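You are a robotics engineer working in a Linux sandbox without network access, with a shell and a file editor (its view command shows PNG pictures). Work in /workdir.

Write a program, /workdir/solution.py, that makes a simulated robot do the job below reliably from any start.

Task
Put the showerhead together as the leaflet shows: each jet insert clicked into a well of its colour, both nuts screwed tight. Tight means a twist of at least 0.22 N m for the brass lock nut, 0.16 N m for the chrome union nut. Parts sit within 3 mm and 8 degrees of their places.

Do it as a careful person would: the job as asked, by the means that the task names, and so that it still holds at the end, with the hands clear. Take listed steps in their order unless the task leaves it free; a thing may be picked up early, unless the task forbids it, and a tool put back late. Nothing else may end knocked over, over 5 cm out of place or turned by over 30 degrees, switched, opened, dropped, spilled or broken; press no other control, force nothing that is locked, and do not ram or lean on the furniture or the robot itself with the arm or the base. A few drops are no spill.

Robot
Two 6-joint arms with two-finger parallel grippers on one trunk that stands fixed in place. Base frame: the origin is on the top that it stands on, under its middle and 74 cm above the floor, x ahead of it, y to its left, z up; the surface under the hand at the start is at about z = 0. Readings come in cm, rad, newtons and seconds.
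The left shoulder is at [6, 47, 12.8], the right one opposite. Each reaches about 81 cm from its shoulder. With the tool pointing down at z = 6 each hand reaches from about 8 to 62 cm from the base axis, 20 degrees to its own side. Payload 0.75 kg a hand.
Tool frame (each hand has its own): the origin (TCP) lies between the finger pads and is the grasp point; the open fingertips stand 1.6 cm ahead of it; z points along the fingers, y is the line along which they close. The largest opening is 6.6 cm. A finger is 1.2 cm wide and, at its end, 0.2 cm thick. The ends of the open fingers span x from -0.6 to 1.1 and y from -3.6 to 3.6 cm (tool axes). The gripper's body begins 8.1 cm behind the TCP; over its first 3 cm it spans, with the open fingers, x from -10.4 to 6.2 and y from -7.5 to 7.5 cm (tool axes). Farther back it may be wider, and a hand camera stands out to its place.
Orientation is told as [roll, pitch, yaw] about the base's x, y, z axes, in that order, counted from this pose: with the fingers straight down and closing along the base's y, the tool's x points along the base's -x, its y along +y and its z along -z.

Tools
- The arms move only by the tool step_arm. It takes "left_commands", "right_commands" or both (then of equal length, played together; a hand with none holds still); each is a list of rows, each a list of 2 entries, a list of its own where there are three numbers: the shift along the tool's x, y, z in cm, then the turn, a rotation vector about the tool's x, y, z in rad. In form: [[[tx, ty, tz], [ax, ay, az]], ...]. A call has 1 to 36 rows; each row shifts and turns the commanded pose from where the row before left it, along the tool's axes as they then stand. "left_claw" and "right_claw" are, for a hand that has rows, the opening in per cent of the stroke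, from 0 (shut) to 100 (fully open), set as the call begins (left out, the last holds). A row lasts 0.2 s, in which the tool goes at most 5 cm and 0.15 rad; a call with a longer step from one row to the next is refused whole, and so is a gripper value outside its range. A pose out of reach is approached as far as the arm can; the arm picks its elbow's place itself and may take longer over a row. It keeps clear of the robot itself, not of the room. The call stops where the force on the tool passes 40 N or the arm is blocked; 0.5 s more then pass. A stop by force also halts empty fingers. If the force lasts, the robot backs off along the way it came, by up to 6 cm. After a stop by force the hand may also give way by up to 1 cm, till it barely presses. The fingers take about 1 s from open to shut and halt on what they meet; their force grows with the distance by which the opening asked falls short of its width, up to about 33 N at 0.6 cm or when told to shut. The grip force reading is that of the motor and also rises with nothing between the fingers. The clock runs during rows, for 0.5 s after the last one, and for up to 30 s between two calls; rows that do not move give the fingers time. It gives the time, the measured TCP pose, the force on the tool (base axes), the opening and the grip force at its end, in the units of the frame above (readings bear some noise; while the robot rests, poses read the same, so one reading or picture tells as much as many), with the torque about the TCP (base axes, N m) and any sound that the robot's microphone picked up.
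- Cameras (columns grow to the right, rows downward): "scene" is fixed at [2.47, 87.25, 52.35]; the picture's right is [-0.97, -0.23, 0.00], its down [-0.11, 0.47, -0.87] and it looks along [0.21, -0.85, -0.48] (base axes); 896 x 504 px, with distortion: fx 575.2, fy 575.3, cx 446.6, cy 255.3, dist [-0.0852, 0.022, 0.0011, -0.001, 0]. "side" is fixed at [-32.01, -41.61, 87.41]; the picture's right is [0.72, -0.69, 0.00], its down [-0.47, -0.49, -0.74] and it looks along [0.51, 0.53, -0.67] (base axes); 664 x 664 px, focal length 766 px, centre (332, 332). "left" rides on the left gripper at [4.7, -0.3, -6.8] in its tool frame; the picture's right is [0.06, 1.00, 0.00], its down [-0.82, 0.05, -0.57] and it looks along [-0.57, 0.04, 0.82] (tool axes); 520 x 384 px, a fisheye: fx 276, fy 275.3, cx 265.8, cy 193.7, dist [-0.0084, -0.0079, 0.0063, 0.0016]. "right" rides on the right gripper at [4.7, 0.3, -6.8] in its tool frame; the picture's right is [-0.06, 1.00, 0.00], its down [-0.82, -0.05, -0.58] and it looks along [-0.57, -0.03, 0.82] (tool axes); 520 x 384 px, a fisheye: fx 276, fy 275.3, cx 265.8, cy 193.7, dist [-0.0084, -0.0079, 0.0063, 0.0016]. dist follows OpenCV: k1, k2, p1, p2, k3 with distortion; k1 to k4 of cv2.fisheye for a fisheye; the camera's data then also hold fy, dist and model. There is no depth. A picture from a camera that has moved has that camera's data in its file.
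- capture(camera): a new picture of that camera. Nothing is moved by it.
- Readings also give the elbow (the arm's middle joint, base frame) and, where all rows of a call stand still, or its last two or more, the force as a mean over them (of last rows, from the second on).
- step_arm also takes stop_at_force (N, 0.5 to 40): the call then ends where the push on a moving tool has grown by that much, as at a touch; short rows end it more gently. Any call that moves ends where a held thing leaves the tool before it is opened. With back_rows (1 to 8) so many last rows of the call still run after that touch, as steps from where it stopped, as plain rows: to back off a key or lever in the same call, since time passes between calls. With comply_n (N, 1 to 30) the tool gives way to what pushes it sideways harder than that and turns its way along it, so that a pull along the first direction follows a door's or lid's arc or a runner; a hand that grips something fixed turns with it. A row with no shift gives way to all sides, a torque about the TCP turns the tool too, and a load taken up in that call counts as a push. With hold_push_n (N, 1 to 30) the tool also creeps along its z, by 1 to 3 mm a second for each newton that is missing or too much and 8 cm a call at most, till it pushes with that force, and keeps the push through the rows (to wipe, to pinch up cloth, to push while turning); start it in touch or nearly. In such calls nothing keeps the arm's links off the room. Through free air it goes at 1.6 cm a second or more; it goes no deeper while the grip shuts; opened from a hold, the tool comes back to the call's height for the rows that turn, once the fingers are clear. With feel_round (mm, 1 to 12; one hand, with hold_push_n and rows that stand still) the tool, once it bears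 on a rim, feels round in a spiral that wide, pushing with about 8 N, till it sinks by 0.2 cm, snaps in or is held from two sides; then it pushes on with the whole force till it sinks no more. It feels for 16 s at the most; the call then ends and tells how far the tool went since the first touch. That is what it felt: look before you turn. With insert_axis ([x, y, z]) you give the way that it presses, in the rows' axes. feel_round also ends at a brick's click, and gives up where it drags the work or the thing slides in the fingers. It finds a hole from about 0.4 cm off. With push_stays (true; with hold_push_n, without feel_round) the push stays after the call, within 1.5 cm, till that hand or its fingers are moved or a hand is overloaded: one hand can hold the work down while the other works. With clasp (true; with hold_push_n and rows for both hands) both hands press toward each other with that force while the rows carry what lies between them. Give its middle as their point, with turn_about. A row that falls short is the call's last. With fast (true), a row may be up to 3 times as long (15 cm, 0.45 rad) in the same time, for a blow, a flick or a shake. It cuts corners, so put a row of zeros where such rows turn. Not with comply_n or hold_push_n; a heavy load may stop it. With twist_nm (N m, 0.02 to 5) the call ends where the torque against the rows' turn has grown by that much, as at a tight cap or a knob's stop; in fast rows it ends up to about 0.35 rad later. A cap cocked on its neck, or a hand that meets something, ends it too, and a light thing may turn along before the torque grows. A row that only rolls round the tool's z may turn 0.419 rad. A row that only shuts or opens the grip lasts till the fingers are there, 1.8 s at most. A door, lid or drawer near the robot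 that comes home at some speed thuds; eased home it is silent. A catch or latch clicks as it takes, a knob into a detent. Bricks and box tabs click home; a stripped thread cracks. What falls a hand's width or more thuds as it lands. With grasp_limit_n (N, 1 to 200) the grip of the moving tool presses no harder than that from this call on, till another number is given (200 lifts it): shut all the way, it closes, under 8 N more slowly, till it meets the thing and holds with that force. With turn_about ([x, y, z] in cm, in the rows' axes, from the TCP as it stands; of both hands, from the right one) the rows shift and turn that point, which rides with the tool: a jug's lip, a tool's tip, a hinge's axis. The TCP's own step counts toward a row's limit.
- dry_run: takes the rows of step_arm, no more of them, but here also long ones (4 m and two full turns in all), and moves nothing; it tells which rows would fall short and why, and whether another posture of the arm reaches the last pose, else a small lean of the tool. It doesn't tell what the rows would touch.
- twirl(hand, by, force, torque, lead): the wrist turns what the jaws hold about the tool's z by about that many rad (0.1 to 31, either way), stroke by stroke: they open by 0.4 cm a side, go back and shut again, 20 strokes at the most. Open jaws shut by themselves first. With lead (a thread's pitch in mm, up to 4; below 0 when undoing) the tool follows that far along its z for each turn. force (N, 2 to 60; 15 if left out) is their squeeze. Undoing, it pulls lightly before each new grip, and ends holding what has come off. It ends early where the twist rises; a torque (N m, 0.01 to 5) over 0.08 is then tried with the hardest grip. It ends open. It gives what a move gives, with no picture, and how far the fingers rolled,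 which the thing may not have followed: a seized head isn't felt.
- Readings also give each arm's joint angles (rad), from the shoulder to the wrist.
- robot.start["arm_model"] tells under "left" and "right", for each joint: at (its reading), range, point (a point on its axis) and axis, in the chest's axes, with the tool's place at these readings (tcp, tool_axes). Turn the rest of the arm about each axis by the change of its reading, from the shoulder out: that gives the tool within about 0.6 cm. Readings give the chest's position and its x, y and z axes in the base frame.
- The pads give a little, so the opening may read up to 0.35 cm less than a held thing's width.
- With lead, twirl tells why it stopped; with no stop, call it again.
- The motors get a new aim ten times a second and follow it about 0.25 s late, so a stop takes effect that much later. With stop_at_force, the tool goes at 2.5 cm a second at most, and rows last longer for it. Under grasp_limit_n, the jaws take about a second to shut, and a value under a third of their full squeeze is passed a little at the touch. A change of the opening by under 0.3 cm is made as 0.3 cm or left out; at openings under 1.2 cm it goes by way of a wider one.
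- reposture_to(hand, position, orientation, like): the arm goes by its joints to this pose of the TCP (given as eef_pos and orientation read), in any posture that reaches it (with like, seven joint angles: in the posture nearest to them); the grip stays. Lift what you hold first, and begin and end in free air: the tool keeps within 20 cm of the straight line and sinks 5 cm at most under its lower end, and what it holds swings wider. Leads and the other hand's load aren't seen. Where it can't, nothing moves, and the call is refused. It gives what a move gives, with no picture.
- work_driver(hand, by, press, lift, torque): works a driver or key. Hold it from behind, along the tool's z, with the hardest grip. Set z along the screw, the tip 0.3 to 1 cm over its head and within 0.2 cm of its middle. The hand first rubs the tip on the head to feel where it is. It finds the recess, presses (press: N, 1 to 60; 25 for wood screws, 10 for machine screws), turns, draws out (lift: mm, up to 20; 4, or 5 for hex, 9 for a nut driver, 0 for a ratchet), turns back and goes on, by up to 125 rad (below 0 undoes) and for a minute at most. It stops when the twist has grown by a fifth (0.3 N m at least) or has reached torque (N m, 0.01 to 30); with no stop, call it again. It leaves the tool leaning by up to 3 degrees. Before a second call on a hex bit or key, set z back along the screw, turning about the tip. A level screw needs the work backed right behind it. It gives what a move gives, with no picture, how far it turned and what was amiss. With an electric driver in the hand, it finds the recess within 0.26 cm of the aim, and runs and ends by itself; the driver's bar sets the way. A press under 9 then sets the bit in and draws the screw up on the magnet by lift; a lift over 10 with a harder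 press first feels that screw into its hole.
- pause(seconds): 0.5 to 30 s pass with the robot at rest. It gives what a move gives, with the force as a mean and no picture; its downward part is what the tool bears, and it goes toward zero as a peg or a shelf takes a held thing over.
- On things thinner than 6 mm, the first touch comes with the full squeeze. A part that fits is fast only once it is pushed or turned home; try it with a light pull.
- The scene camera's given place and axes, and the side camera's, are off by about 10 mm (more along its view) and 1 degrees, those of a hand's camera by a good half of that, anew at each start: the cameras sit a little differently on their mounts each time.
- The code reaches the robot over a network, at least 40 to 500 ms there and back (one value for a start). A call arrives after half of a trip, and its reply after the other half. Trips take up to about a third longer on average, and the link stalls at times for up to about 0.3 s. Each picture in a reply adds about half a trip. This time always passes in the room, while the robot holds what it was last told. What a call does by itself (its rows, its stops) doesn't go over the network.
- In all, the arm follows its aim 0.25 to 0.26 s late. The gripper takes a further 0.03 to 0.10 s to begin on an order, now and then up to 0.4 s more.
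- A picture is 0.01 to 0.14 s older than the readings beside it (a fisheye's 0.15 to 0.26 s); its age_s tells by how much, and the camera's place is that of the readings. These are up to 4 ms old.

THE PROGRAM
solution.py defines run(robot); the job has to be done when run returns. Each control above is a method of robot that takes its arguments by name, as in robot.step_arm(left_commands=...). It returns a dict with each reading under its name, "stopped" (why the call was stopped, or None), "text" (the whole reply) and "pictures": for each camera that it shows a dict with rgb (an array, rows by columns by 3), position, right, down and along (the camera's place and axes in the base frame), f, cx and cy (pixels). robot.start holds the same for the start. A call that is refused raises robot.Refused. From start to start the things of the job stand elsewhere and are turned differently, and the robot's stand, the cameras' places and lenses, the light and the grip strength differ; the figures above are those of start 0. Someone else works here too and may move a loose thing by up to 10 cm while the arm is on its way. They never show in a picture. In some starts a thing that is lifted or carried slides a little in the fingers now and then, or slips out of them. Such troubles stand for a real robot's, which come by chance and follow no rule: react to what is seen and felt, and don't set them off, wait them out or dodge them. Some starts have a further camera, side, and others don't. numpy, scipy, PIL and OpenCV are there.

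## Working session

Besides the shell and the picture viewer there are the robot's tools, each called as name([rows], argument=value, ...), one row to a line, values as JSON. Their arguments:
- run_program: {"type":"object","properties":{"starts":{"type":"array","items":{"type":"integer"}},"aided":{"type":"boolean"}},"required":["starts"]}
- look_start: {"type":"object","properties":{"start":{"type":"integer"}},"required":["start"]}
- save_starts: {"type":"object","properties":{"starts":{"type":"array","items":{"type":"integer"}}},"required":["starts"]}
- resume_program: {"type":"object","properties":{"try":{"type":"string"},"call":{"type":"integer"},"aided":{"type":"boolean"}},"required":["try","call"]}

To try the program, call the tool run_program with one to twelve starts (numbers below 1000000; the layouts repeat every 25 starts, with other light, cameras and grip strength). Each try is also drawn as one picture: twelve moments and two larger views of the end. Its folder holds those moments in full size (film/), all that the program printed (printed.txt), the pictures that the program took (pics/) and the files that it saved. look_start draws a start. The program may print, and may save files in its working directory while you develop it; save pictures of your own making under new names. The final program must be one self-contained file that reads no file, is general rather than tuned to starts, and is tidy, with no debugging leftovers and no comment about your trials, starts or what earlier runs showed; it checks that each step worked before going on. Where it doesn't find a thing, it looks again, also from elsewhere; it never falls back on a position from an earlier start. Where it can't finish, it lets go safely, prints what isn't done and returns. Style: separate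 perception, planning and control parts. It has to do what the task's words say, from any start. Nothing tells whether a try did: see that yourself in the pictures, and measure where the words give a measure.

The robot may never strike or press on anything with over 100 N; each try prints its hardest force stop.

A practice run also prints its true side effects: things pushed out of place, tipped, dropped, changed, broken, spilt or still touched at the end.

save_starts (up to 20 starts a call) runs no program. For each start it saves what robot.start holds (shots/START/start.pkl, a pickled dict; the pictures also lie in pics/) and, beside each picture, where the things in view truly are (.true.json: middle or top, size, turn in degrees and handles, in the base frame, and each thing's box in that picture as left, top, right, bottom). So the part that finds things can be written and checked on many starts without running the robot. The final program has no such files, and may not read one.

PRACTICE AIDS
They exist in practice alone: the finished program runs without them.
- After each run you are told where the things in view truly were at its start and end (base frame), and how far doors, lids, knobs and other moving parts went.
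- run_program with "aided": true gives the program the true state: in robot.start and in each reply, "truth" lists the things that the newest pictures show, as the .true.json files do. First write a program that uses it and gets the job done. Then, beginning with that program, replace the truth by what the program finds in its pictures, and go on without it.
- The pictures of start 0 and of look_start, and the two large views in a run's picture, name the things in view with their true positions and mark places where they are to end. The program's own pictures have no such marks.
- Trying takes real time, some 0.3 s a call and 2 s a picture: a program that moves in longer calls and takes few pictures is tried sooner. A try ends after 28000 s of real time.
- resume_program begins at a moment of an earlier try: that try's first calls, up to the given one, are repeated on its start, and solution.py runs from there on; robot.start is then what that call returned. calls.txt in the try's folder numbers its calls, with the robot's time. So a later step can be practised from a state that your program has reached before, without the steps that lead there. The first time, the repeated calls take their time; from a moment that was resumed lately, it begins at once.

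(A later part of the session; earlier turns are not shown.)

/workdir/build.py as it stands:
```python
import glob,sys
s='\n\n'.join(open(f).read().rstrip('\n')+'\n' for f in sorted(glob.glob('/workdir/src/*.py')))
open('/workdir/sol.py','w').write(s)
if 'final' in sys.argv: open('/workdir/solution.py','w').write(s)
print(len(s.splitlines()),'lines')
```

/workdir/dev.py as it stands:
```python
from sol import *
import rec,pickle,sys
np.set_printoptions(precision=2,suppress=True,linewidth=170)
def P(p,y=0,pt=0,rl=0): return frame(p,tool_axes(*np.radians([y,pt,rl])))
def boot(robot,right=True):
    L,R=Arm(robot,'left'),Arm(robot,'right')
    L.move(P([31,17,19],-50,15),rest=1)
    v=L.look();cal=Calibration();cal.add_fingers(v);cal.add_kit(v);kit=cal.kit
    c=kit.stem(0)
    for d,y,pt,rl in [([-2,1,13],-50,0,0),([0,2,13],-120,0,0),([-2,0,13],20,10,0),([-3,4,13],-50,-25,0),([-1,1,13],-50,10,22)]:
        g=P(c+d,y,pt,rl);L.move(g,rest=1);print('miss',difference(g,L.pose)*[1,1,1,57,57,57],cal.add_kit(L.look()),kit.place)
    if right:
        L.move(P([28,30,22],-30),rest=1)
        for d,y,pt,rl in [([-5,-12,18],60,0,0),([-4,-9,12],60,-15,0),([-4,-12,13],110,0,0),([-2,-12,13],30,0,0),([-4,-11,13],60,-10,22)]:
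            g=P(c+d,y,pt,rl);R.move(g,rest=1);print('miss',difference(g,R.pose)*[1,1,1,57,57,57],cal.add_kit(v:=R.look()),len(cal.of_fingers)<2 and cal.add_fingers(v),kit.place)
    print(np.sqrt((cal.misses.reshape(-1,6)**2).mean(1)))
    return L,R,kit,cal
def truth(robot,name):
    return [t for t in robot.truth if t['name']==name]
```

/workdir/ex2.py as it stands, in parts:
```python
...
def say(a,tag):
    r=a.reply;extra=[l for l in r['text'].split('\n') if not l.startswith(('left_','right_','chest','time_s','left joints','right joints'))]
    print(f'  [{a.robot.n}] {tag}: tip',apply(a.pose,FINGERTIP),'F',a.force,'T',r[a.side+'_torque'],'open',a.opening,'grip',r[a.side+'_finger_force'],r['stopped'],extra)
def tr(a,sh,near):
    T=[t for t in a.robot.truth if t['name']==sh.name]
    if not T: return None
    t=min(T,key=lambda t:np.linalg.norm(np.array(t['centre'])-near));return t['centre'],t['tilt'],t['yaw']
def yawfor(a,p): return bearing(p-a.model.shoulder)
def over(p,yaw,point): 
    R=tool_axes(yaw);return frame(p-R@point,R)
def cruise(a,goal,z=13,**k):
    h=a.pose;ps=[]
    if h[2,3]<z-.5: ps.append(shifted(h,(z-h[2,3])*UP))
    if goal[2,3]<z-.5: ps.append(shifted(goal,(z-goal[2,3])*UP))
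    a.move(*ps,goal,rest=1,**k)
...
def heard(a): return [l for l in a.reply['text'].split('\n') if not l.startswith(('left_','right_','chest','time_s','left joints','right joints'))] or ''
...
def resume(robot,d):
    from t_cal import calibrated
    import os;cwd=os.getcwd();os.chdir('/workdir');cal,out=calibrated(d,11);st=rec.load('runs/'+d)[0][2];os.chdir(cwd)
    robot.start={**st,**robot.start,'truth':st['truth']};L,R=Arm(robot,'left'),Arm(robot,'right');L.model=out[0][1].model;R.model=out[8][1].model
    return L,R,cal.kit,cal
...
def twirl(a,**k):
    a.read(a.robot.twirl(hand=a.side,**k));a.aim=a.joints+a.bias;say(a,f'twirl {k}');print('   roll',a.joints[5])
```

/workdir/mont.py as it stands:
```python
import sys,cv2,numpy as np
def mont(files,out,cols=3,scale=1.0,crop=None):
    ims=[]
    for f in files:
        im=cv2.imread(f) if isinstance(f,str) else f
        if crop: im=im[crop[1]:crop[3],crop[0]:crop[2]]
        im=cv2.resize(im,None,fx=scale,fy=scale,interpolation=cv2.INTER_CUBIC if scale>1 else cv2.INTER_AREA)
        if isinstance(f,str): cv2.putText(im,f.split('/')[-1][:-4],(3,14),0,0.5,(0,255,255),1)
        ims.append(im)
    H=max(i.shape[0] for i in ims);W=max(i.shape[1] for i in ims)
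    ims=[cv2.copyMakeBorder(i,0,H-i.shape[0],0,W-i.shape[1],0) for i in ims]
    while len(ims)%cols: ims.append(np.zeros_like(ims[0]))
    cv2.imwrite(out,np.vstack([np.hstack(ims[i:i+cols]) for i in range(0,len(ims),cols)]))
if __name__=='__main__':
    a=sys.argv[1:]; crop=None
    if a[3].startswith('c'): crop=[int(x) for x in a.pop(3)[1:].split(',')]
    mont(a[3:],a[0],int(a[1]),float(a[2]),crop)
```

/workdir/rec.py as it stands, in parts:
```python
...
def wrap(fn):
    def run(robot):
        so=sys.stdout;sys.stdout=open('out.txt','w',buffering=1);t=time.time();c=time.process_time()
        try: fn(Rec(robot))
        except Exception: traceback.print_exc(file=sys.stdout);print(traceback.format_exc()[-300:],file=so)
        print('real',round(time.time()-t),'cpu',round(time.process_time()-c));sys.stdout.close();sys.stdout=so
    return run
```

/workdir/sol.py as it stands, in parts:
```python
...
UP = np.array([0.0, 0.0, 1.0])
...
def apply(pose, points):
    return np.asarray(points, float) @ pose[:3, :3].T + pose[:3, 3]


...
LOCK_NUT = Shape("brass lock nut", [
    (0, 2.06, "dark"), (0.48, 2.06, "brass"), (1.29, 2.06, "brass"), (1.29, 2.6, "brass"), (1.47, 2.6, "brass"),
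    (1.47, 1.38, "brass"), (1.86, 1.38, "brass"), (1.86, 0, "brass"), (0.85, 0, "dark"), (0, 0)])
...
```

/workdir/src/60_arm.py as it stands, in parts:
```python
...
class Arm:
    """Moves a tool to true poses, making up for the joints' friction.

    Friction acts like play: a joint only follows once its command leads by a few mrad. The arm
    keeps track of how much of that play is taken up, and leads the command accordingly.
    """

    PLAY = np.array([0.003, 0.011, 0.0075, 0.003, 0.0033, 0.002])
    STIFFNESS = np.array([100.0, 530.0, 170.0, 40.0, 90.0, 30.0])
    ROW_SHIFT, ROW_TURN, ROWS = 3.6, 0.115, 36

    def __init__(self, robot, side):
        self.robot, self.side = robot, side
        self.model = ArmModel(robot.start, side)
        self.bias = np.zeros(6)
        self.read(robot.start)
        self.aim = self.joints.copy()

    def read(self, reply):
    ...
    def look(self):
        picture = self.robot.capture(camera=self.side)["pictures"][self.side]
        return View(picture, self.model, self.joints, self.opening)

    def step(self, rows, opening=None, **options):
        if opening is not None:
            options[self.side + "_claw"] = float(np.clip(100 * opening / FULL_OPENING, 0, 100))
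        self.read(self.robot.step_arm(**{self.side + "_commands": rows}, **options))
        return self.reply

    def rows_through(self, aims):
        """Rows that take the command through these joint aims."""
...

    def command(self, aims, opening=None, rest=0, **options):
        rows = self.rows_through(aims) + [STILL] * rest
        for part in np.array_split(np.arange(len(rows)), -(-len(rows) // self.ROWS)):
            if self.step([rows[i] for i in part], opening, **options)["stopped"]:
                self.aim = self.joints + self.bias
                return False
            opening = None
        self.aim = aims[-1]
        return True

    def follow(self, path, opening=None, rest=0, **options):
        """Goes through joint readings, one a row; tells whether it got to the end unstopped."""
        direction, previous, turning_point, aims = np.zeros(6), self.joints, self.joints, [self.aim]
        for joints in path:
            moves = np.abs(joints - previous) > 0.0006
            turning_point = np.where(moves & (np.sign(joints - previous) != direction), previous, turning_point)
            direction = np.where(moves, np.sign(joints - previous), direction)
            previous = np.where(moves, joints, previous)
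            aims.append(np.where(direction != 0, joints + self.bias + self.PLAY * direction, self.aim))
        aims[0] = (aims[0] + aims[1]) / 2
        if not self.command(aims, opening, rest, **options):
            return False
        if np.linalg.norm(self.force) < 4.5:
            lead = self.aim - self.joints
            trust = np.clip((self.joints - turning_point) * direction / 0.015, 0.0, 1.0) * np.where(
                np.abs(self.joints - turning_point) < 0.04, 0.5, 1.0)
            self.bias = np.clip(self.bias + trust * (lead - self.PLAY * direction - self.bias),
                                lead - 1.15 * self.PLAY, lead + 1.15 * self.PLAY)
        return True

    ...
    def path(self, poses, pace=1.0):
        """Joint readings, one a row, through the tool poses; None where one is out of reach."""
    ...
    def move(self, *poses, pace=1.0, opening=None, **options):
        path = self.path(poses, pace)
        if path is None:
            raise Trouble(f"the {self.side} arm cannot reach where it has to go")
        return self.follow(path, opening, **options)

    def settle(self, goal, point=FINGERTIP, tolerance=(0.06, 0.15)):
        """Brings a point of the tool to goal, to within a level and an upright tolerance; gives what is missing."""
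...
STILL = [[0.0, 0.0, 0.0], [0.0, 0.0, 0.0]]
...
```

```bash
cd /workdir && cat runs/011_start10/out.txt; python3 mont.py v/a.png 6 0.8 runs/011_start10/im*.png
```

```text
{'stopped': None, 'text': 'every row is in reach', 'every row is in reach': '', 'truth': [{'name': 'spreader disc', 'centre': [34.2, 9.8, 4.3], 'size': [12.0, 12.0, 1.8], 'yaw': -8.0, 'tilt': 1, 'foot_top_z': [3.3, 5.3]}, {'name': 'back shell', 'centre': [39.3, -11.5, 3.3], 'size': [14.0, 14.0, 4.7], 'yaw': -74.0, 'tilt': 0, 'foot_top_z': [0.9, 5.6]}, {'name': 'rubber washer', 'centre': [41.5, 22.5, 2.1], 'size': [3.3, 3.3, 0.5], 'yaw': -90.0, 'tilt': 0, 'foot_top_z': [1.8, 2.3]}, {'name': 'red strainer', 'centre': [15.8, 20.3, 0.7], 'size': [2.3, 2.3, 1.4], 'yaw': -73.0, 'tilt': 0, 'foot_top_z': [0.0, 1.4]}, {'name': 'brass swivel', 'centre': [27.8, 49.5, 2.2], 'size': [2.4, 2.4, 4.4], 'yaw': 126.0, 'tilt': 0, 'foot_top_z': [0.0, 4.4]}, {'name': 'orange jet insert', 'centre': [15.5, -8.4, 1.0], 'size': [2.4, 2.4, 1.9], 'yaw': -170.0, 'tilt': 0, 'foot_top_z': [0.0, 1.9]}, {'name': 'green jet insert', 'centre': [38.5, 9.8, 2.5], 'size': [2.4, 2.4, 1.9], 'yaw': -110.0, 'tilt': 0, 'foot_top_z': [1.5, 3.4]}, {'name': 'orange jet insert', 'centre': [30.0, 9.8, 2.4], 'size': [2.4, 2.4, 1.9], 'yaw': -58.0, 'tilt': 0, 'foot_top_z': [1.4, 3.3]}, {'name': 'green jet insert', 'centre': [24.6, -16.2, 1.9], 'size': [2.4, 2.4, 1.9], 'yaw': 8.0, 'tilt': 0, 'foot_top_z': [0.9, 2.8]}, {'name': 'orange jet insert', 'centre': [36.5, 13.5, 2.5], 'size': [2.4, 2.4, 1.9], 'yaw': 39.0, 'tilt': 0, 'foot_top_z': [1.5, 3.4]}, {'name': 'green jet insert', 'centre': [29.4, -17.0, 1.9], 'size': [2.4, 2.4, 1.9], 'yaw': 160.0, 'tilt': 0, 'foot_top_z': [0.9, 2.8]}, {'name': 'brass lock nut', 'centre': [8.3, 29.2, 1.3], 'size': [3.8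, 3.8, 2.6], 'yaw': -99.0, 'tilt': 0, 'foot_top_z': [0.0, 2.6]}, {'name': 'chrome union nut', 'centre': [9.7, 21.1, 1.6], 'size': [3.8, 3.8, 3.2], 'yaw': -125.0, 'tilt': 0, 'foot_top_z': [0.0, 3.2]}, {'name': 'face plate', 'centre': [33.2, 9.8, 4.6], 'size': [14.0, 16.2, 7.4], 'yaw': -91.0, 'tilt': 0, 'foot_top_z': [0.9, 8.3]}, {'name': 'blue work board', 'centre': [33.0, 10.0, 1.1], 'size': [62.0, 27.0, 2.2], 'yaw': -90.0, 'tilt': 0, 'foot_top_z': [0.0, 2.2]}, {'name': 'orange t-shirt', 'centre': [35.6, 61.8, 3.2], 'corners': [[47.3, 66.5, 0.8], [40.0, 71.7, 0.2], [25.6, 54.7, 0.3], [30.5, 51.7, 0.4]], 'top_z': 11.1, 'own_corners': [[36.0, 53.9, 0.1], [35.2, 61.1, 0.1], [45.4, 66.7, 0.1], [27.9, 56.3, 0.1]], 'lies_open': 0.2, 'neck': [37.9, 70.2, 0.5]}], 'pictures': {}}
back shell seen [ 38.91 -11.44   3.34] 0.72 ([39.3, -11.5, 3.3], 0, -74.0)
   step [-0.06  0.17  0.05]
   step [-0.1   0.09 -0.13]
   step [0.06 0.12 0.04]
  settle [-0.    0.03  0.11] 3
  [10] shut: tip [ 38.94 -11.47   4.78] F [ 0.87  1.16 -0.43] T [0.0, 0.0, 0.0] open 4.09 grip 32.9 None []
  in hand [0.23 0.02 5.34] [-0.42  0.16] -> [0.36 0.   5.37] [-0.56 -0.07] 0.73 [ 38.87 -11.5    6.8 ] ([39.2, -11.5, 6.8], 0, -74.0)
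  in hand [0.36 0.   5.37] [-0.56 -0.07] -> [0.35 0.01 5.4 ] [-0.55 -0.03] 0.68 [25.44 -3.82  4.71] ([25.8, -3.8, 4.7], 1, -55.0)
   step [ 0.25 -0.2  -0.01]
   step [ 0.18 -0.26 -0.24]
   step [-0.02  0.05  0.19]
  settle [ 0.02 -0.05 -0.19] 0
   down 0.8 [-0.04 -0.03  0.95] [-0.46 -1.95  1.92] 
   down 0.6 [-0.05 -0.02  0.94] [-1.81 -4.13  9.46] 
  left at [25.53 -3.85  0.71] 0.7 0.58 ([25.8, -3.9, 3.3], 0, -56.0)
  stem [33.87  9.84  0.03] 1.0 ([33.2, 9.8, 4.6], 0, -91.0)
back shell seen [25.39 -3.95  3.29] 0.63 ([25.8, -3.9, 3.3], 0, -56.0)
   step [0.35 0.09 0.13]
   step [0.19 0.04 0.01]
   step [-0.06  0.08 -0.42]
  settle [-0.01 -0.05  0.1 ] 3
  [34] shut: tip [25.39 -3.71  4.77] F [ 0.25 -1.01 -0.12] T [-0.08, -0.03, 0.01] open 3.99 grip 32.4 None []
  in hand [ 0.22 -0.    5.35] [-0.41 -0.2 ] -> [0.16 0.04 5.34] [-0.31 -0.47] 0.7 [25.57 -3.89  7.21] ([25.9, -3.9, 7.1], 0, -55.0)
Traceback (most recent call last):
  File "/workdir/rec.py", line 46, in run
    try: fn(Rec(robot))
         ~~^^^^^^^^^^^^
  File "solution.py", line 10, in main
    held=pick(L,SHELL,spot,3.85,4.0,200);held=bring(L,SHELL,held,c-3.55*UP,z=16.5)
                                              ~~~~~^^^^^^^^^^^^^^^^^^^^^^^^^^^^^^^
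  File "/workdir/ex2.py", line 47, in bring
    cruise(a,goal_for(held,foot+1.3*UP,yaw),z);held=inhand(a,sh,held);a.yaw=yaw
    ~~~~~~^^^^^^^^^^^^^^^^^^^^^^^^^^^^^^^^^^^^
  File "/workdir/ex2.py", line 23, in cruise
    a.move(*ps,goal,rest=1,**k)
    ~~~~~~^^^^^^^^^^^^^^^^^^^^^
  File "/workdir/sol.py", line 839, in move
    raise Trouble(f"the {self.side} arm cannot reach where it has to go")
sol.Trouble: the left arm cannot reach where it has to go
real 77 cpu 5
```

```bash
cd /workdir && sed -i 's/z=16.5/z=14.6/; /dry_run/d' solution.py && sed -i 's/^    if h\[2,3\]<z-.5: ps/    if h[2,3]<z-.5 and a.model.readings_for(shifted(h,(z-h[2,3])*UP)) is not None: ps/' ex2.py
```

```text
(no output)
```

resume_program(try="010_start10", call=164, aided=true)

```text
start 10: the program ran to its end; ended at 572 s after 112 calls; force stops 0; side effects: none; picture: runs/012_start10/film.png
truly, at the start (base frame, cm): spreader disc middle [37.4, 38.0, 1.8], turned 29.0 degrees; back shell middle [39.2, -11.5, 3.3], turned -90.0 degrees; rubber washer middle [41.5, 22.5, 2.1], turned -90.0 degrees; red strainer middle [15.8, 20.3, 0.7], turned -73.0 degrees; brass swivel middle [27.8, 49.5, 2.2], turned 126.0 degrees; orange jet insert middle [15.5, -8.4, 1.0], turned -170.0 degrees; green jet insert middle [27.4, -0.4, 1.9], turned -176.0 degrees; orange jet insert middle [15.9, 4.3, 1.0], turned -137.0 degrees; green jet insert middle [24.6, -16.2, 1.9], turned 8.0 degrees; orange jet insert middle [21.1, 11.0, 1.9], turned 89.0 degrees; green jet insert middle [29.4, -17.0, 1.9], turned 160.0 degrees; brass lock nut middle [8.3, 29.2, 1.3], turned -99.0 degrees; chrome union nut middle [9.7, 21.1, 1.6], turned -125.0 degrees; orange t-shirt middle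 [35.6, 61.8, 3.2], its own corners (two of the hem, then the upper outer ends) [[36.0, 53.9, 0.1], [35.2, 61.1, 0.1], [45.4, 66.7, 0.1], [27.9, 56.3, 0.1]], the middle of its top edge [37.9, 70.2, 0.5], 20% lying open
truly, at the end (base frame, cm): spreader disc middle [34.2, 10.2, 4.3], turned -5.0 degrees; back shell middle [34.2, 10.2, 4.3], turned -37.0 degrees; rubber washer middle [34.2, 10.2, 6.9], turned -104.0 degrees; red strainer middle [15.8, 20.3, 0.7], turned -73.0 degrees; brass swivel middle [27.8, 49.5, 2.2], turned 126.0 degrees; orange jet insert middle [15.5, -8.4, 1.0], turned -170.0 degrees; green jet insert middle [24.6, -16.2, 1.9], turned 8.0 degrees; green jet insert middle [29.4, -17.0, 1.9], turned 160.0 degrees; brass lock nut middle [34.2, 10.1, 8.5], turned -130.0 degrees; chrome union nut middle [9.7, 21.1, 1.6], turned -125.0 degrees; face plate middle [33.1, 10.1, 4.6], turned -88.0 degrees; blue work board middle [33.0, 10.0, 1.1], turned -90.0 degrees; showerhead leaflet middle [60.7, 11.4, 13.3], turned -89.0 degrees
```

```bash
cd /workdir && tail -n +22 runs/012_start10/out.txt; python3 mont.py v/a.png 6 0.8 runs/012_start10/im*.png
```

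```text
  [30] shut: tip [25.7  -3.63  4.89] F [-1.05  3.01  0.26] T [0.0, -0.1, 0.04] open 3.99 grip 32.9 None []
  in hand [ 0.34 -0.07  5.52] [-0.55  0.53] -> [ 0.11 -0.02  5.53] [-0.11  0.3 ] 0.71 [25.67 -3.75  6.75] ([26.0, -3.8, 6.7], 1, -56.0)
  in hand [ 0.11 -0.02  5.53] [-0.11  0.3 ] -> [ 0.1  -0.01  5.54] [-0.13  0.44] 0.69 [33.69 10.13  8.81] ([34.1, 10.0, 8.7], 1, -39.0)
   step [-0.03 -0.32  0.21]
   step [ 0.03 -0.04  0.03]
   step [-0.17  0.08 -0.08]
  settle [-0.01  0.03 -0.03] 4
   down 4.6 [-0.13  0.    4.93] [-1.87  2.32 -1.39] 
   down 4.3 [-0.01  0.08  4.38] [ 0.3   0.   -0.06] 
   down 4.0 [-0.03 -0.    3.81] [-0.08 -0.69  0.11] 
   down 3.2 [-0.01  0.05  3.29] [ 0.29 -0.4   0.23] 
   down 2.5 [ 0.05 -0.01  2.46] [-0.16  0.38 -0.01] 
   down 2.2 [-0.06  0.05  2.11] [ 1.42 -0.96  0.42] 
   down 1.9 [-0.04  0.06  2.05] [-1.8   2.9   3.78] 
   down 1.6 [ 0.   -0.    2.03] [-2.    2.13 10.93] 
  left at [33.77  9.75  2.03] 0.6 0.57 ([34.2, 9.8, 4.4], 0, -39.0)
  stem [33.82  9.83  0.03] 1.0 ([33.1, 9.8, 4.6], 0, -90.0)
rubber washer seen [41.08 22.54  2.05] 0.67 ([41.5, 22.5, 2.1], 0, -90.0)
   step [ 0.04 -0.25 -0.07]
   step [-0.03 -0.03 -0.23]
   step [ 0.01  0.02 -0.21]
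  settle [-0.01 -0.04  0.07] 2
  [61] shut: tip [41.03 22.61  1.71] F [ 1.5  -1.28 -0.28] T [0.02, -0.03, 0.01] open 3.22 grip 8.2 None []
  in hand [ 0.24 -0.04  1.48] [-0.16  0.09] -> [0.12 0.02 1.58] [ 2.78 -0.03] 0.72 [41.22 22.56  6.03] ([41.7, 22.5, 6.1], 0, -90.0)
  in hand [0.12 0.02 1.58] [ 2.78 -0.03] -> [0.12 0.01 1.58] [ 2.28 -0.26] 0.73 [33.44  9.69 10.14] ([33.8, 9.7, 10.2], 3, -108.0)
   step [ 0.24  0.3  -0.5 ]
   step [0.07 0.2  0.1 ]
   step [-0.04  0.09 -0.12]
  settle [-0.04  0.02  0.15] 2
   down 8.2 [-0.05  0.02  8.12] [ 1.49 -1.27  2.39] 
   down 7.9 [-0.01  0.    7.97] [ 0.32 -0.47  2.51] 
   down 7.6 [ 0.05 -0.04  7.5 ] [ 0.75 -0.78  1.86] 
   down 7.2 [ 0.04 -0.04  7.27] [ 0.48 -0.55  1.43] 
   down 6.9 [ 0.04 -0.04  6.88] [ 1.55 -1.11  1.98] 
   down 6.6 [-0.02  0.01  6.75] [ 1.73 -1.4   3.79] 
   down 6.3 [-0.02  0.01  6.73] [-0.82  0.84 13.95] 
  left at [33.71  9.91  7.06] 3.4 0.42 ([34.2, 9.9, 7.0], 0, -107.0)
  stem [33.77  9.89  0.03] 1.0 ([33.1, 9.9, 4.6], 0, -91.0)
brass lock nut seen [ 7.87 29.13  1.19] 0.85 ([8.3, 29.2, 1.3], 0, -99.0)
   step [ 0.11 -0.01  0.15]
   step [-0.1   0.   -0.03]
   step [0.07 0.04 0.08]
  settle [-0.07 -0.04 -0.08] 0
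  [87] shut: tip [ 7.69 29.41  0.28] F [ 0.   -0.11  2.22] T [-0.07, -0.06, 0.03] open 3.67 grip 33.2 None []
  in hand [ 0.08 -0.08  2.18] [0.1  0.17] -> [-0.08  0.03  2.02] [-0.6  -0.08] 0.72 [ 7.9  28.86  5.35] ([8.3, 28.9, 5.5], 1, -100.0)
  in hand [-0.08  0.03  2.02] [-0.6  -0.08] -> [-0.08  0.04  2.02] [-1.17  0.07] 0.71 [33.82 10.27 10.11] ([34.2, 10.3, 10.2], 1, -122.0)
   step [ 0.08  0.01 -0.27]
   step [-0.06  0.   -0.11]
   step [-0.1  -0.01  0.12]
  settle [ 0.02  0.   -0.04] 2
   down 8.2 [0.01 0.05 8.34] [0.   0.18 0.3 ] 
   down 7.9 [ 0.08 -0.02  7.93] [ 1.   -0.97  1.31] 
   down 7.6 [ 0.05 -0.05  7.54] [ 2.04 -1.06  0.51] 
   down 7.3 [ 0.06 -0.05  7.52] [ 2.7  -3.    1.68] 
   down 7.0 [ 0.07 -0.07  7.5 ] [-0.69  0.53 13.37] 
101 ([34.2, 9.9, 8.9], 0, -124.0)
([34.2, 9.9, 8.9], 0, -124.0)
  [103] twirl {'by': 6.3, 'force': 30, 'torque': 0.3, 'lead': 2.0}: tip [33.67 10.05  7.88] F [-0.59  0.77 -0.52] T [-0.02, -0.03, 0.01] open 5.49 grip 0.0 None ['fingers rolled: 6.301', 'strokes: 4']
   roll 0.024745203058942965
[33.73  9.91  7.51] 0.4577777777777778 ([34.1, 10.0, 8.8], 0, -127.0)
  [105] twirl {'by': 6.3, 'force': 30, 'torque': 0.3, 'lead': 2.0}: tip [33.45 10.2   7.59] F [ 0.7  -0.94 -0.41] T [0.03, -0.04, -0.02] open 5.49 grip 0.1 None ['fingers rolled: 6.301', 'strokes: 4']
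   roll 0.013618669256866703
[33.7   9.81  7.25] 0.6696035242290749 ([34.1, 9.9, 8.6], 0, -128.0)
  [107] twirl {'by': 6.3, 'force': 30, 'torque': 0.3, 'lead': 2.0}: tip [33.34 10.13  6.96] F [-0.61  0.96 -0.59] T [-0.04, 0.0, -0.03] open 5.49 grip 0.1 None ['fingers rolled: 6.301', 'strokes: 5']
   roll 1.0597260651549611
[34.07 10.11  6.28] 0.37280701754385964 ([34.1, 10.1, 8.5], 0, -125.0)
  [109] twirl {'by': 6.3, 'force': 30, 'torque': 0.3, 'lead': 2.0}: tip [33.25 10.06  7.01] F [-0.04  0.06  0.12] T [0.1, -0.02, -0.03] open 5.49 grip 0.1 the twist at the wrist rose to the torque asked for ['fingers rolled: 0.0', 'strokes: 2', 'stopped: the twist at the wrist rose to the torque asked for']
   roll 0.9488768857639365
[33.55 10.14  6.89] 0.31140350877192985 ([34.2, 10.1, 8.5], 0, -130.0)
  [111] up: tip [33.31  9.98 10.62] F [ 0.1 -0.1 -1.1] T [-0.02, -0.1, -0.07] open 5.49 grip 0.1 None []
real 551 cpu 7
```

View /workdir/v/a.png

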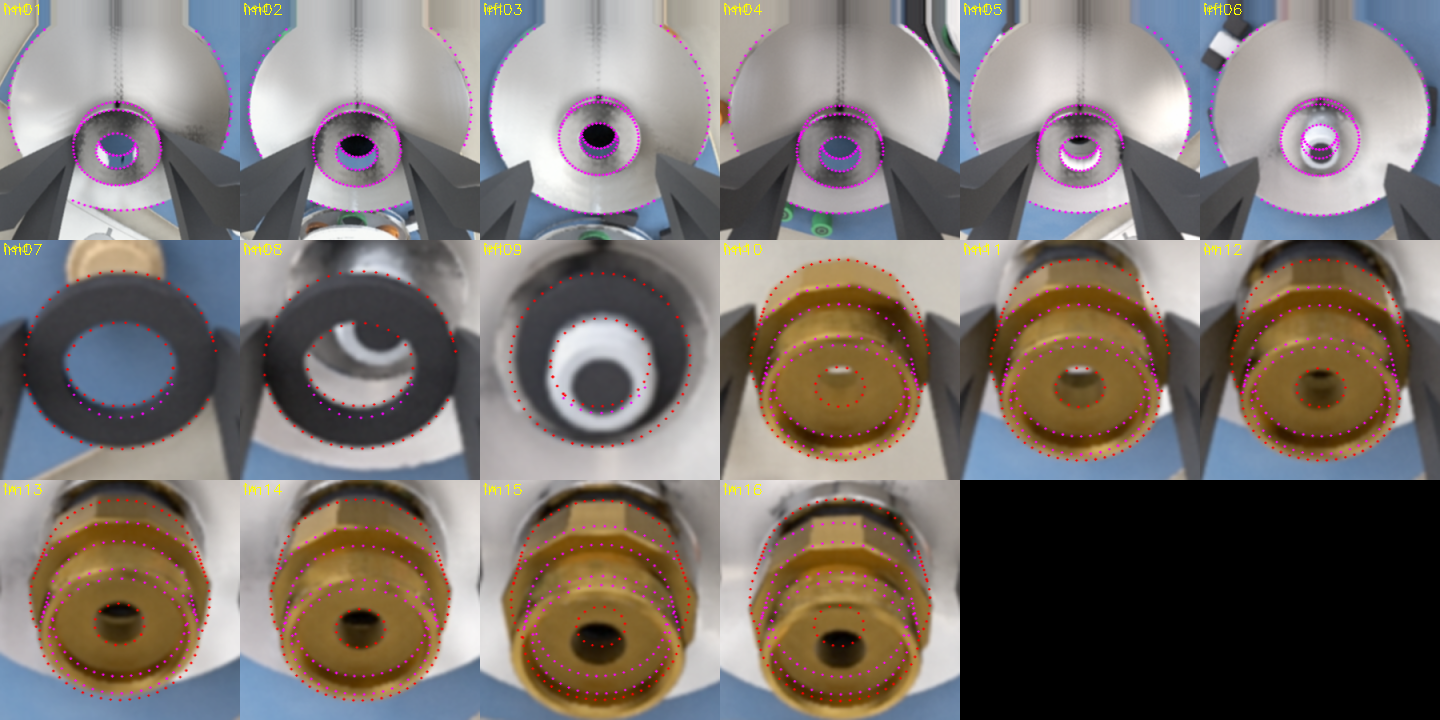

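```bash
cd /workdir
grep -n "twirl" runs/012_start10/calls.txt | head -3; sed -n '262,268p' runs/012_start10/calls.txt | cut -c1-150
cat > solution.py <<'E'
import sys; sys.path.insert(0,'/workdir')
from ex2 import *
def main(robot):
    L,R,kit,cal=resume(robot,'010_start10');c=np.array([33.77,9.89,0]);pt=np.array([0,0,1.6])
    L.bias=np.array([0,-.012,0,.01,-.005,-.005]);L.aim=L.joints+L.bias+[0,.02,.01,0,-.01,0]
    L.step([STILL]*4,5.)
    y0=yawfor(L,c);z=8.15
    def go(y,z):
        L.move(over(c+(z+.4)*UP,y,pt),rest=1);L.move(over(c+z*UP,y,pt),pace=.07);print(' settle',L.settle(c+z*UP,pt,(.08,.15)))
    tight=False
    for k in range(5):
        go(y0+2.4,z);L.step([STILL]*6,0,grasp_limit_n=200);say(L,'shut');r0=L.joints[5]
        for j in range(8):
            a=L.aim.copy();ok=L.command([a+[0,0,0,0,0,.1*i] for i in range(1,7)],rest=2,twist_nm=.12)
            print('   roll',round(L.joints[5]-r0,3),L.reply['left_torque'],L.force,apply(L.pose,pt)-c,L.opening,heard(L))
            if not ok: tight=True;break
        if tight: break
        L.step([STILL]*4,5.);L.look();print(tr(L,LOCK_NUT,c));z-=.11
    for j in range(45):
        L.step([[[0,0,0],[0,0,.015]]]*2+[STILL]*2);print('   slow',round(L.joints[5]-r0,3),L.reply['left_torque'],L.force,L.opening,heard(L))
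        if j%9==8: L.look();print(tr(L,LOCK_NUT,c),tr(L,type('x',(),{'name':'face plate'}),c))
run=rec.wrap(main)
E
```

```text
267:267 490.6 s twirl
269:269 520.1 s twirl
271:271 557.3 s twirl
262 454.2 s step_arm
263 456.2 s step_arm
264 458.0 s step_arm
265 460.2 s step_arm
266 460.3 s capture
267 490.6 s twirl
268 490.6 s capture
```

resume_program(try="012_start10", call=266, aided=true)

```text
start 10: the program ran to its end; ended at 836 s after 130 calls; force stops 4, the hardest at 66 N; side effects: showerhead leaflet on the floor; picture: runs/013_start10/film.png
truly, at the start (base frame, cm): spreader disc middle [37.4, 38.0, 1.8], turned 29.0 degrees; back shell middle [39.2, -11.5, 3.3], turned -90.0 degrees; rubber washer middle [41.5, 22.5, 2.1], turned -90.0 degrees; red strainer middle [15.8, 20.3, 0.7], turned -73.0 degrees; brass swivel middle [27.8, 49.5, 2.2], turned 126.0 degrees; orange jet insert middle [15.5, -8.4, 1.0], turned -170.0 degrees; green jet insert middle [27.4, -0.4, 1.9], turned -176.0 degrees; orange jet insert middle [15.9, 4.3, 1.0], turned -137.0 degrees; green jet insert middle [24.6, -16.2, 1.9], turned 8.0 degrees; orange jet insert middle [21.1, 11.0, 1.9], turned 89.0 degrees; green jet insert middle [29.4, -17.0, 1.9], turned 160.0 degrees; brass lock nut middle [8.3, 29.2, 1.3], turned -99.0 degrees; chrome union nut middle [9.7, 21.1, 1.6], turned -125.0 degrees; orange t-shirt middle [35.6, 61.8, 3.2], its own corners (two of the hem, then the upper outer ends) [[36.0, 53.9, 0.1], [35.2, 61.1, 0.1], [45.4, 66.7, 0.1], [27.9, 56.3, 0.1]], the middle of its top edge [37.9, 70.2, 0.5], 20% lying open
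truly, at the end (base frame, cm): spreader disc middle [34.4, 10.0, 4.3], turned -7.0 degrees; back shell middle [34.4, 10.1, 4.4], turned -39.0 degrees; rubber washer middle [34.3, 10.1, 7.0], turned -105.0 degrees; red strainer middle [15.8, 20.3, 0.7], turned -73.0 degrees; brass swivel middle [27.8, 49.5, 2.2], turned 126.0 degrees; orange jet insert middle [15.5, -8.4, 1.0], turned -170.0 degrees; green jet insert middle [24.7, -16.3, 1.9], turned 8.0 degrees; green jet insert middle [29.5, -17.1, 1.9], turned 160.0 degrees; brass lock nut middle [34.4, 10.0, 8.9], turned -6.0 degrees; chrome union nut middle [9.7, 21.1, 1.6], turned -125.0 degrees; face plate middle [33.3, 10.0, 4.6], turned -90.0 degrees; blue work board middle [33.1, 9.9, 1.1], turned -90.0 degrees
```

```bash
cd /workdir && cut -c1-230 runs/013_start10/out.txt
```

```text
 settle [ 0.    0.04 -0.05]
  [8] shut: tip [33.81  9.45  8.23] F [ 1.13 -1.91 -0.16] T [0.01, -0.02, 0.0] open 3.64 grip 32.6 None []
   roll 0.597 [-0.06, -0.04, 0.04] [ 0.8  -1.65 -0.27] [ 0.14 -0.08  8.31] 3.64 
   roll 0.627 [0.05, -0.03, -0.02] [ 1.7 -2.3 -0.1] [ 0.17 -0.07  8.33] 3.64 ['left hand out of reach, approached as far as the arm can: row 1 (row 1: joint 6 at its end (1 is at the shoulder); short by 0.2 cm and 0.07 rad)']
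   roll 0.627 [-0.01, -0.04, -0.03] [ 0.3 -1.7  0.6] [ 0.17 -0.06  8.34] 3.64 ['left hand out of reach, approached as far as the arm can: row 1 (row 1: joint 6 at its end (1 is at the shoulder); short by 0.1 cm and 0.087 rad)']
   roll 0.627 [0.02, -0.01, 0.04] [ 1.3 -2.  -0.2] [ 0.19 -0.06  8.35] 3.64 ['left hand out of reach, approached as far as the arm can: row 1 (row 1: joint 6 at its end (1 is at the shoulder); short by 0.1 cm and 0.087 rad)']
   roll 0.627 [-0.01, -0.03, 0.0] [ 1.  -1.9 -0.3] [ 0.21 -0.06  8.38] 3.64 ['left hand out of reach, approached as far as the arm can: row 1 (row 1: joint 6 at its end (1 is at the shoulder); short by 0.1 cm and 0.087 rad)']
   roll 0.628 [0.0, -0.02, 0.03] [-0.6 -2.8  0. ] [ 0.21 -0.06  8.39] 3.64 ['left hand out of reach, approached as far as the arm can: row 1 (row 1: joint 6 at its end (1 is at the shoulder); short by 0.1 cm and 0.087 rad)']
   roll 0.627 [0.0, 0.0, -0.02] [-0.2 -2.4 -0.3] [ 0.21 -0.03  8.42] 3.64 ['left hand out of reach, approached as far as the arm can: row 1 (row 1: joint 6 at its end (1 is at the shoulder); short by 0.2 cm and 0.087 rad)']
   roll 0.627 [-0.01, 0.0, -0.03] [-0.4 -2.4 -0.2] [0.28 0.01 8.42] 3.64 ['left hand out of reach, approached as far as the arm can: row 1 (row 1: joint 6 at its end (1 is at the shoulder); short by 0.1 cm and 0.087 rad)']
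([34.3, 10.1, 8.9], 0, -78.0)
 settle [18.92  8.15  1.53]
  [43] shut: tip [14.92  1.45  6.61] F [ 0.81 -2.43 -0.5 ] T [-0.01, 0.02, 0.0] open 0.0 grip 25.8 None []
   roll -0.002 [0.08, -0.05, -0.05] [-0.1 -3.  -0.4] [-18.97  -8.17   6.52] 0.0 ['left hand out of reach, approached as far as the arm can: row 1 (row 1: joint 6 at its end (1 is at the shoulder); short by 0.1 cm and 0.087 rad)']
   roll -0.003 [-0.02, -0.03, -0.01] [ 0.4 -1.7 -1.7] [-18.89  -8.19   6.57] 0.0 ['left hand out of reach, approached as far as the arm can: row 1 (row 1: joint 6 at its end (1 is at the shoulder); short by 0.1 cm and 0.087 rad)']
   roll -0.003 [0.02, -0.04, -0.01] [ 0.3 -3.8  0.1] [-18.76  -8.07   6.54] 0.0 ['left hand out of reach, approached as far as the arm can: row 1 (row 1: joint 6 at its end (1 is at the shoulder); short by 0.1 cm and 0.087 rad)']
   roll -0.002 [-0.01, 0.02, -0.02] [ 0.1 -2.4 -0.3] [-18.68  -8.08   6.56] 0.0 ['left hand out of reach, approached as far as the arm can: row 1 (row 1: joint 6 at its end (1 is at the shoulder); short by 0.1 cm and 0.087 rad)']
   roll -0.004 [0.05, 0.03, -0.04] [ 0.3 -1.8  0.3] [-18.61  -8.04   6.52] 0.0 ['left hand out of reach, approached as far as the arm can: row 1 (row 1: joint 6 at its end (1 is at the shoulder); short by 0.1 cm and 0.087 rad)']
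   roll -0.005 [0.06, -0.01, -0.05] [ 0.7 -2.1 -1.1] [-18.51  -7.99   6.47] 0.0 ['left hand out of reach, approached as far as the arm can: row 1 (row 1: joint 6 at its end (1 is at the shoulder); short by 0.1 cm and 0.087 rad)']
   roll -0.006 [0.06, 0.01, -0.04] [ 0.4 -2.8  0.4] [-18.47  -7.96   6.53] 0.0 ['left hand out of reach, approached as far as the arm can: row 1 (row 1: joint 6 at its end (1 is at the shoulder); short by 0.1 cm and 0.087 rad)']
   roll -0.006 [0.06, -0.01, -0.03] [ 1.6 -3.   0.3] [-18.31  -7.9    6.44] 0.0 ['left hand out of reach, approached as far as the arm can: row 1 (row 1: joint 6 at its end (1 is at the shoulder); short by 0.1 cm and 0.087 rad)']
([34.4, 10.0, 8.9], 0, -6.0)
 settle [-43.09  -4.75   6.14]
  [79] shut: tip [77.35 16.13  0.68] F [-3.53  2.03  5.54] T [-0.08, 0.41, -0.25] open 0.0 grip 25.7 None ['stops so far: 4, the hardest at 66 N']
   roll -0.004 [-0.01, -0.05, -0.05] [-2.1  1.6  1.8] [43.76  6.53  1.01] 0.0 ['stops so far: 4, the hardest at 66 N', 'stopped in row 3 (left hand): the torque grew by the amount asked; the commanded pose is now the measured one'
   slow 0.006 [-0.06, 0.2, 0.05] [ 1.78 -1.11  2.02] 0.0 ['stops so far: 4, the hardest at 66 N']
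   slow -0.01 [-0.1, 0.31, 0.09] [ 2.17 -1.62  2.66] 0.0 ['stops so far: 4, the hardest at 66 N']
   slow -0.095 [-0.06, 0.01, -0.02] [-1.46  1.02  1.21] 0.0 ['stops so far: 4, the hardest at 66 N']
   slow -0.108 [-0.02, 0.12, 0.01] [ 0.04 -0.09  1.4 ] 0.0 ['stops so far: 4, the hardest at 66 N']
   slow -0.131 [-0.05, 0.04, 0.01] [-1.78  0.53  1.89] 0.0 ['stops so far: 4, the hardest at 66 N']
   slow -0.146 [-0.03, 0.46, 0.02] [-0.02 -0.83  2.45] 0.0 ['stops so far: 4, the hardest at 66 N']
   slow -0.202 [-0.01, 0.14, 0.04] [-0.48 -0.1   2.85] 0.0 ['stops so far: 4, the hardest at 66 N']
   slow -0.21 [-0.03, 0.17, 0.08] [ 1.2  -1.29  0.44] 0.0 ['stops so far: 4, the hardest at 66 N']
   slow -0.221 [-0.08, 0.35, 0.15] [ 2.61 -2.68  3.05] 0.0 ['stops so far: 4, the hardest at 66 N']
([34.4, 10.0, 8.9], 0, -6.0) ([33.3, 10.0, 4.6], 0, -90.0)
   slow -0.291 [-0.03, 0.28, 0.08] [-0.18 -0.5   1.55] 0.0 ['stops so far: 4, the hardest at 66 N']
   slow -0.31 [-0.03, 0.29, 0.13] [ 1.61 -1.45  4.2 ] 0.0 ['stops so far: 4, the hardest at 66 N']
   slow -0.331 [-0.05, 0.22, 0.12] [ 0.39 -1.16  2.31] 0.0 ['stops so far: 4, the hardest at 66 N']
   slow -0.341 [-0.02, 0.48, 0.23] [ 4.38 -4.03  3.76] 0.0 ['stops so far: 4, the hardest at 66 N']
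   slow -0.425 [-0.04, 0.01, -0.07] [-2.6   1.92  2.04] 0.0 ['stops so far: 4, the hardest at 66 N']
   slow -0.423 [0.0, 0.36, 0.14] [ 1.8  -2.38  2.64] 0.0 ['stops so far: 4, the hardest at 66 N']
   slow -0.46 [-0.04, 0.09, -0.05] [ 0.77 -1.46  3.31] 0.0 ['stops so far: 4, the hardest at 66 N']
   slow -0.474 [0.03, 0.48, 0.24] [ 3.51 -3.37  3.88] 0.0 ['stops so far: 4, the hardest at 66 N']
   slow -0.507 [0.0, -0.03, 0.03] [ 0.01 -0.13  0.74] 0.0 ['stops so far: 4, the hardest at 66 N']
([34.4, 10.0, 8.9], 0, -6.0) ([33.3, 10.0, 4.6], 0, -90.0)
   slow -0.542 [0.06, 0.4, 0.14] [ 3.17 -3.47  3.47] 0.0 ['stops so far: 4, the hardest at 66 N']
   slow -0.567 [0.08, 0.45, 0.16] [ 3.15 -2.86  4.24] 0.0 ['stops so far: 4, the hardest at 66 N']
   slow -0.592 [0.06, 0.37, 0.1] [ 4.02 -3.56  3.1 ] 0.0 ['stops so far: 4, the hardest at 66 N']
   slow -0.632 [0.05, 0.12, 0.06] [-1.85  0.19  2.28] 0.0 ['stops so far: 4, the hardest at 66 N']
   slow -0.679 [-0.06, 0.0, -0.03] [-2.29  1.98  1.84] 0.0 ['stops so far: 4, the hardest at 66 N']
   slow -0.742 [-0.04, -0.04, -0.01] [-2.09  1.96  1.61] 0.0 ['stops so far: 4, the hardest at 66 N']
   slow -0.766 [-0.02, -0.02, -0.04] [-2.15  1.88  1.38] 0.0 ['stops so far: 4, the hardest at 66 N']
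   slow -0.787 [0.16, 0.81, 0.02] [-0.2  -0.57  3.08] 0.0 ['stops so far: 4, the hardest at 66 N']
   slow -0.775 [0.08, 0.34, 0.08] [ 3.56 -2.54  3.04] 0.0 ['stops so far: 4, the hardest at 66 N']
([34.4, 10.0, 8.9], 0, -6.0) ([33.3, 10.0, 4.6], 0, -90.0)
   slow -0.827 [0.03, 0.27, 0.05] [ 1.87 -1.96  3.56] 0.0 ['stops so far: 4, the hardest at 66 N']
   slow -0.86 [-0.02, 0.0, 0.0] [-0.77  0.16  0.56] 0.0 ['stops so far: 4, the hardest at 66 N']
   slow -0.884 [-0.03, 0.02, 0.01] [ 0.05 -0.67  0.42] 0.0 ['stops so far: 4, the hardest at 66 N']
   slow -0.931 [0.02, 0.04, -0.03] [-1.57  1.33  2.12] 0.0 ['stops so far: 4, the hardest at 66 N']
   slow -0.968 [0.07, -0.04, 0.01] [-1.1   0.93  0.84] 0.0 ['stops so far: 4, the hardest at 66 N']
   slow -0.971 [0.13, 0.23, 0.03] [ 0.72 -0.74  1.39] 0.0 ['stops so far: 4, the hardest at 66 N']
   slow -0.994 [0.0, -0.02, 0.04] [ 1.09 -0.7  -0.2 ] 0.0 ['stops so far: 4, the hardest at 66 N']
   slow -1.024 [0.0, 0.12, 0.1] [ 1.37 -1.22 -0.39] 0.0 ['stops so far: 4, the hardest at 66 N']
   slow -1.057 [-0.04, 0.06, -0.01] [ 0.44 -0.93 -0.3 ] 0.0 ['stops so far: 4, the hardest at 66 N']
([34.4, 10.0, 8.9], 0, -6.0) ([33.3, 10.0, 4.6], 0, -90.0)
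   slow -1.069 [-0.11, 0.18, 0.11] [ 1.52 -1.05  3.  ] 0.0 ['stops so far: 4, the hardest at 66 N']
   slow -1.078 [-0.21, 0.39, 0.32] [ 1.51 -1.48  4.23] 0.0 ['stops so far: 4, the hardest at 66 N']
   slow -1.14 [-0.21, 0.25, 0.16] [ 0.86 -0.66  3.62] 0.0 ['stops so far: 4, the hardest at 66 N']
   slow -1.14 [-0.24, 0.43, 0.24] [ 2.26 -2.02  4.01] 0.0 ['stops so far: 4, the hardest at 66 N']
   slow -1.15 [-0.26, 0.5, 0.35] [ 4.36 -3.53  4.13] 0.0 ['stops so far: 4, the hardest at 66 N']
   slow -1.22 [-0.23, 0.36, 0.22] [ 0.02 -1.23  4.2 ] 0.0 ['stops so far: 4, the hardest at 66 N']
   slow -1.257 [-0.17, 0.56, -0.01] [-2.06 -0.61  4.81] 0.0 ['stops so far: 4, the hardest at 66 N']
   slow -1.284 [-0.19, 0.39, 0.18] [ 0.9  -1.16  5.28] 0.0 ['stops so far: 4, the hardest at 66 N']
   slow -1.316 [-0.16, 0.29, 0.17] [-0.66 -0.53  6.05] 0.0 ['stops so far: 4, the hardest at 66 N']
([34.4, 10.0, 8.9], 0, -6.0) ([33.3, 10.0, 4.6], 0, -90.0)
real 507 cpu 6
```

```bash
cd /workdir
python3 - <<'E'
s=open('/workdir/src/60_arm.py').read()
a=s.index("    def command");b=s.index("    def follow")
s=s[:a]+'''    def command(self, aims, opening=None, rest=0, **options):
        """Takes the command through joint aims; tells whether the arm went along to the end."""
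        rows = self.rows_through(aims) + [STILL] * rest
        for part in np.array_split(np.arange(len(rows)), -(-len(rows) // self.ROWS)):
            reply = self.step([rows[i] for i in part], opening, **options)
            if reply["stopped"] or "out of reach" in reply["text"]:
                self.start_afresh()
                return False
            opening = None
        self.aim = aims[-1]
        if np.abs(self.aim - self.joints).max() > self.MOST_LEAD:
            self.start_afresh()
            return False
        return True

    def start_afresh(self):
        """After the robot has set the command by itself, takes it to lie where the tool is."""
        self.aim = self.joints.copy()

'''+s[b:]
s=s.replace("    ROW_SHIFT, ROW_TURN","    MOST_LEAD = 0.12\n    ROW_SHIFT, ROW_TURN")
open('/workdir/src/60_arm.py','w').write(s)
E
python3 build.py
cat > solution.py <<'E'
import sys; sys.path.insert(0,'/workdir')
from ex2 import *
def main(robot):
    L,R,kit,cal=resume(robot,'010_start10');c=np.array([33.77,9.89,0]);pt=np.array([0,0,1.6])
    L.bias=np.array([0,-.012,0,.01,-.005,-.005]);L.aim=L.joints+L.bias+[0,.02,.01,0,-.01,0]
    L.step([STILL]*4,5.)
    y0=yawfor(L,c);z=8.15
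    def go(y,z):
        assert L.move(over(c+(z+.4)*UP,y,pt),rest=1);L.move(over(c+z*UP,y,pt),pace=.07);m=L.settle(c+z*UP,pt,(.08,.15));print(' settle',m);assert abs(m).max()<.4
    tight=False
    for k in range(5):
        go(y0+2.4,z);L.step([STILL]*6,0,grasp_limit_n=200);say(L,'shut');r0=L.joints[5]
        for j in range(4):
            a=L.aim.copy();ok=L.command([a-[0,0,0,0,0,.1*i] for i in range(1,13)],rest=2,twist_nm=.1)
            print('   roll',round(r0-L.joints[5],3),L.reply['left_torque'],L.force,apply(L.pose,pt)-c,L.opening,str(heard(L))[:60])
            if not ok: tight=True;break
        if tight: break
        L.step([STILL]*4,5.);L.look();print(tr(L,LOCK_NUT,c));z-=.11
    if L.joints[5]<-1: L.step([STILL]*4,5.);go(y0+1.5,z);L.step([STILL]*6,0);r0=L.joints[5]
    for j in range(32):
        L.step([[[0,0,0],[0,0,.025]]]*2+[STILL]*2);print('   slow',round(r0-L.joints[5],3),L.reply['left_torque'][2],L.opening,heard(L))
        if j%8==7: L.look();print(tr(L,LOCK_NUT,c),tr(L,type('x',(),{'name':'face plate'}),c))
run=rec.wrap(main)
E
```

```text
888 lines
```

resume_program(try="012_start10", call=266, aided=true)

```text
start 10: the program ran to its end; ended at 657 s after 90 calls; force stops 0; side effects: sh lock is still touched; picture: runs/014_start10/film.png
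truly, at the start (base frame, cm): spreader disc middle [37.4, 38.0, 1.8], turned 29.0 degrees; back shell middle [39.2, -11.5, 3.3], turned -90.0 degrees; rubber washer middle [41.5, 22.5, 2.1], turned -90.0 degrees; red strainer middle [15.8, 20.3, 0.7], turned -73.0 degrees; brass swivel middle [27.8, 49.5, 2.2], turned 126.0 degrees; orange jet insert middle [15.5, -8.4, 1.0], turned -170.0 degrees; green jet insert middle [27.4, -0.4, 1.9], turned -176.0 degrees; orange jet insert middle [15.9, 4.3, 1.0], turned -137.0 degrees; green jet insert middle [24.6, -16.2, 1.9], turned 8.0 degrees; orange jet insert middle [21.1, 11.0, 1.9], turned 89.0 degrees; green jet insert middle [29.4, -17.0, 1.9], turned 160.0 degrees; brass lock nut middle [8.3, 29.2, 1.3], turned -99.0 degrees; chrome union nut middle [9.7, 21.1, 1.6], turned -125.0 degrees; orange t-shirt middle [35.6, 61.8, 3.2], its own corners (two of the hem, then the upper outer ends) [[36.0, 53.9, 0.1], [35.2, 61.1, 0.1], [45.4, 66.7, 0.1], [27.9, 56.3, 0.1]], the middle of its top edge [37.9, 70.2, 0.5], 20% lying open
truly, at the end (base frame, cm): back shell middle [34.3, 9.8, 4.4], turned -41.0 degrees; rubber washer middle [34.2, 9.7, 7.0], turned -108.0 degrees; red strainer middle [15.8, 20.3, 0.7], turned -73.0 degrees; brass swivel middle [27.8, 49.5, 2.2], turned 126.0 degrees; orange jet insert middle [15.5, -8.4, 1.0], turned -170.0 degrees; green jet insert middle [24.6, -16.2, 1.9], turned 8.0 degrees; green jet insert middle [29.4, -17.0, 1.9], turned 160.0 degrees; brass lock nut middle [34.3, 9.7, 8.6], turned -129.0 degrees; chrome union nut middle [9.7, 21.1, 1.6], turned -125.0 degrees; face plate middle [33.2, 9.7, 4.7], turned -92.0 degrees; blue work board middle [33.0, 10.0,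 1.1], turned -90.0 degrees; showerhead leaflet middle [60.7, 11.4, 13.3], turned -89.0 degrees
```

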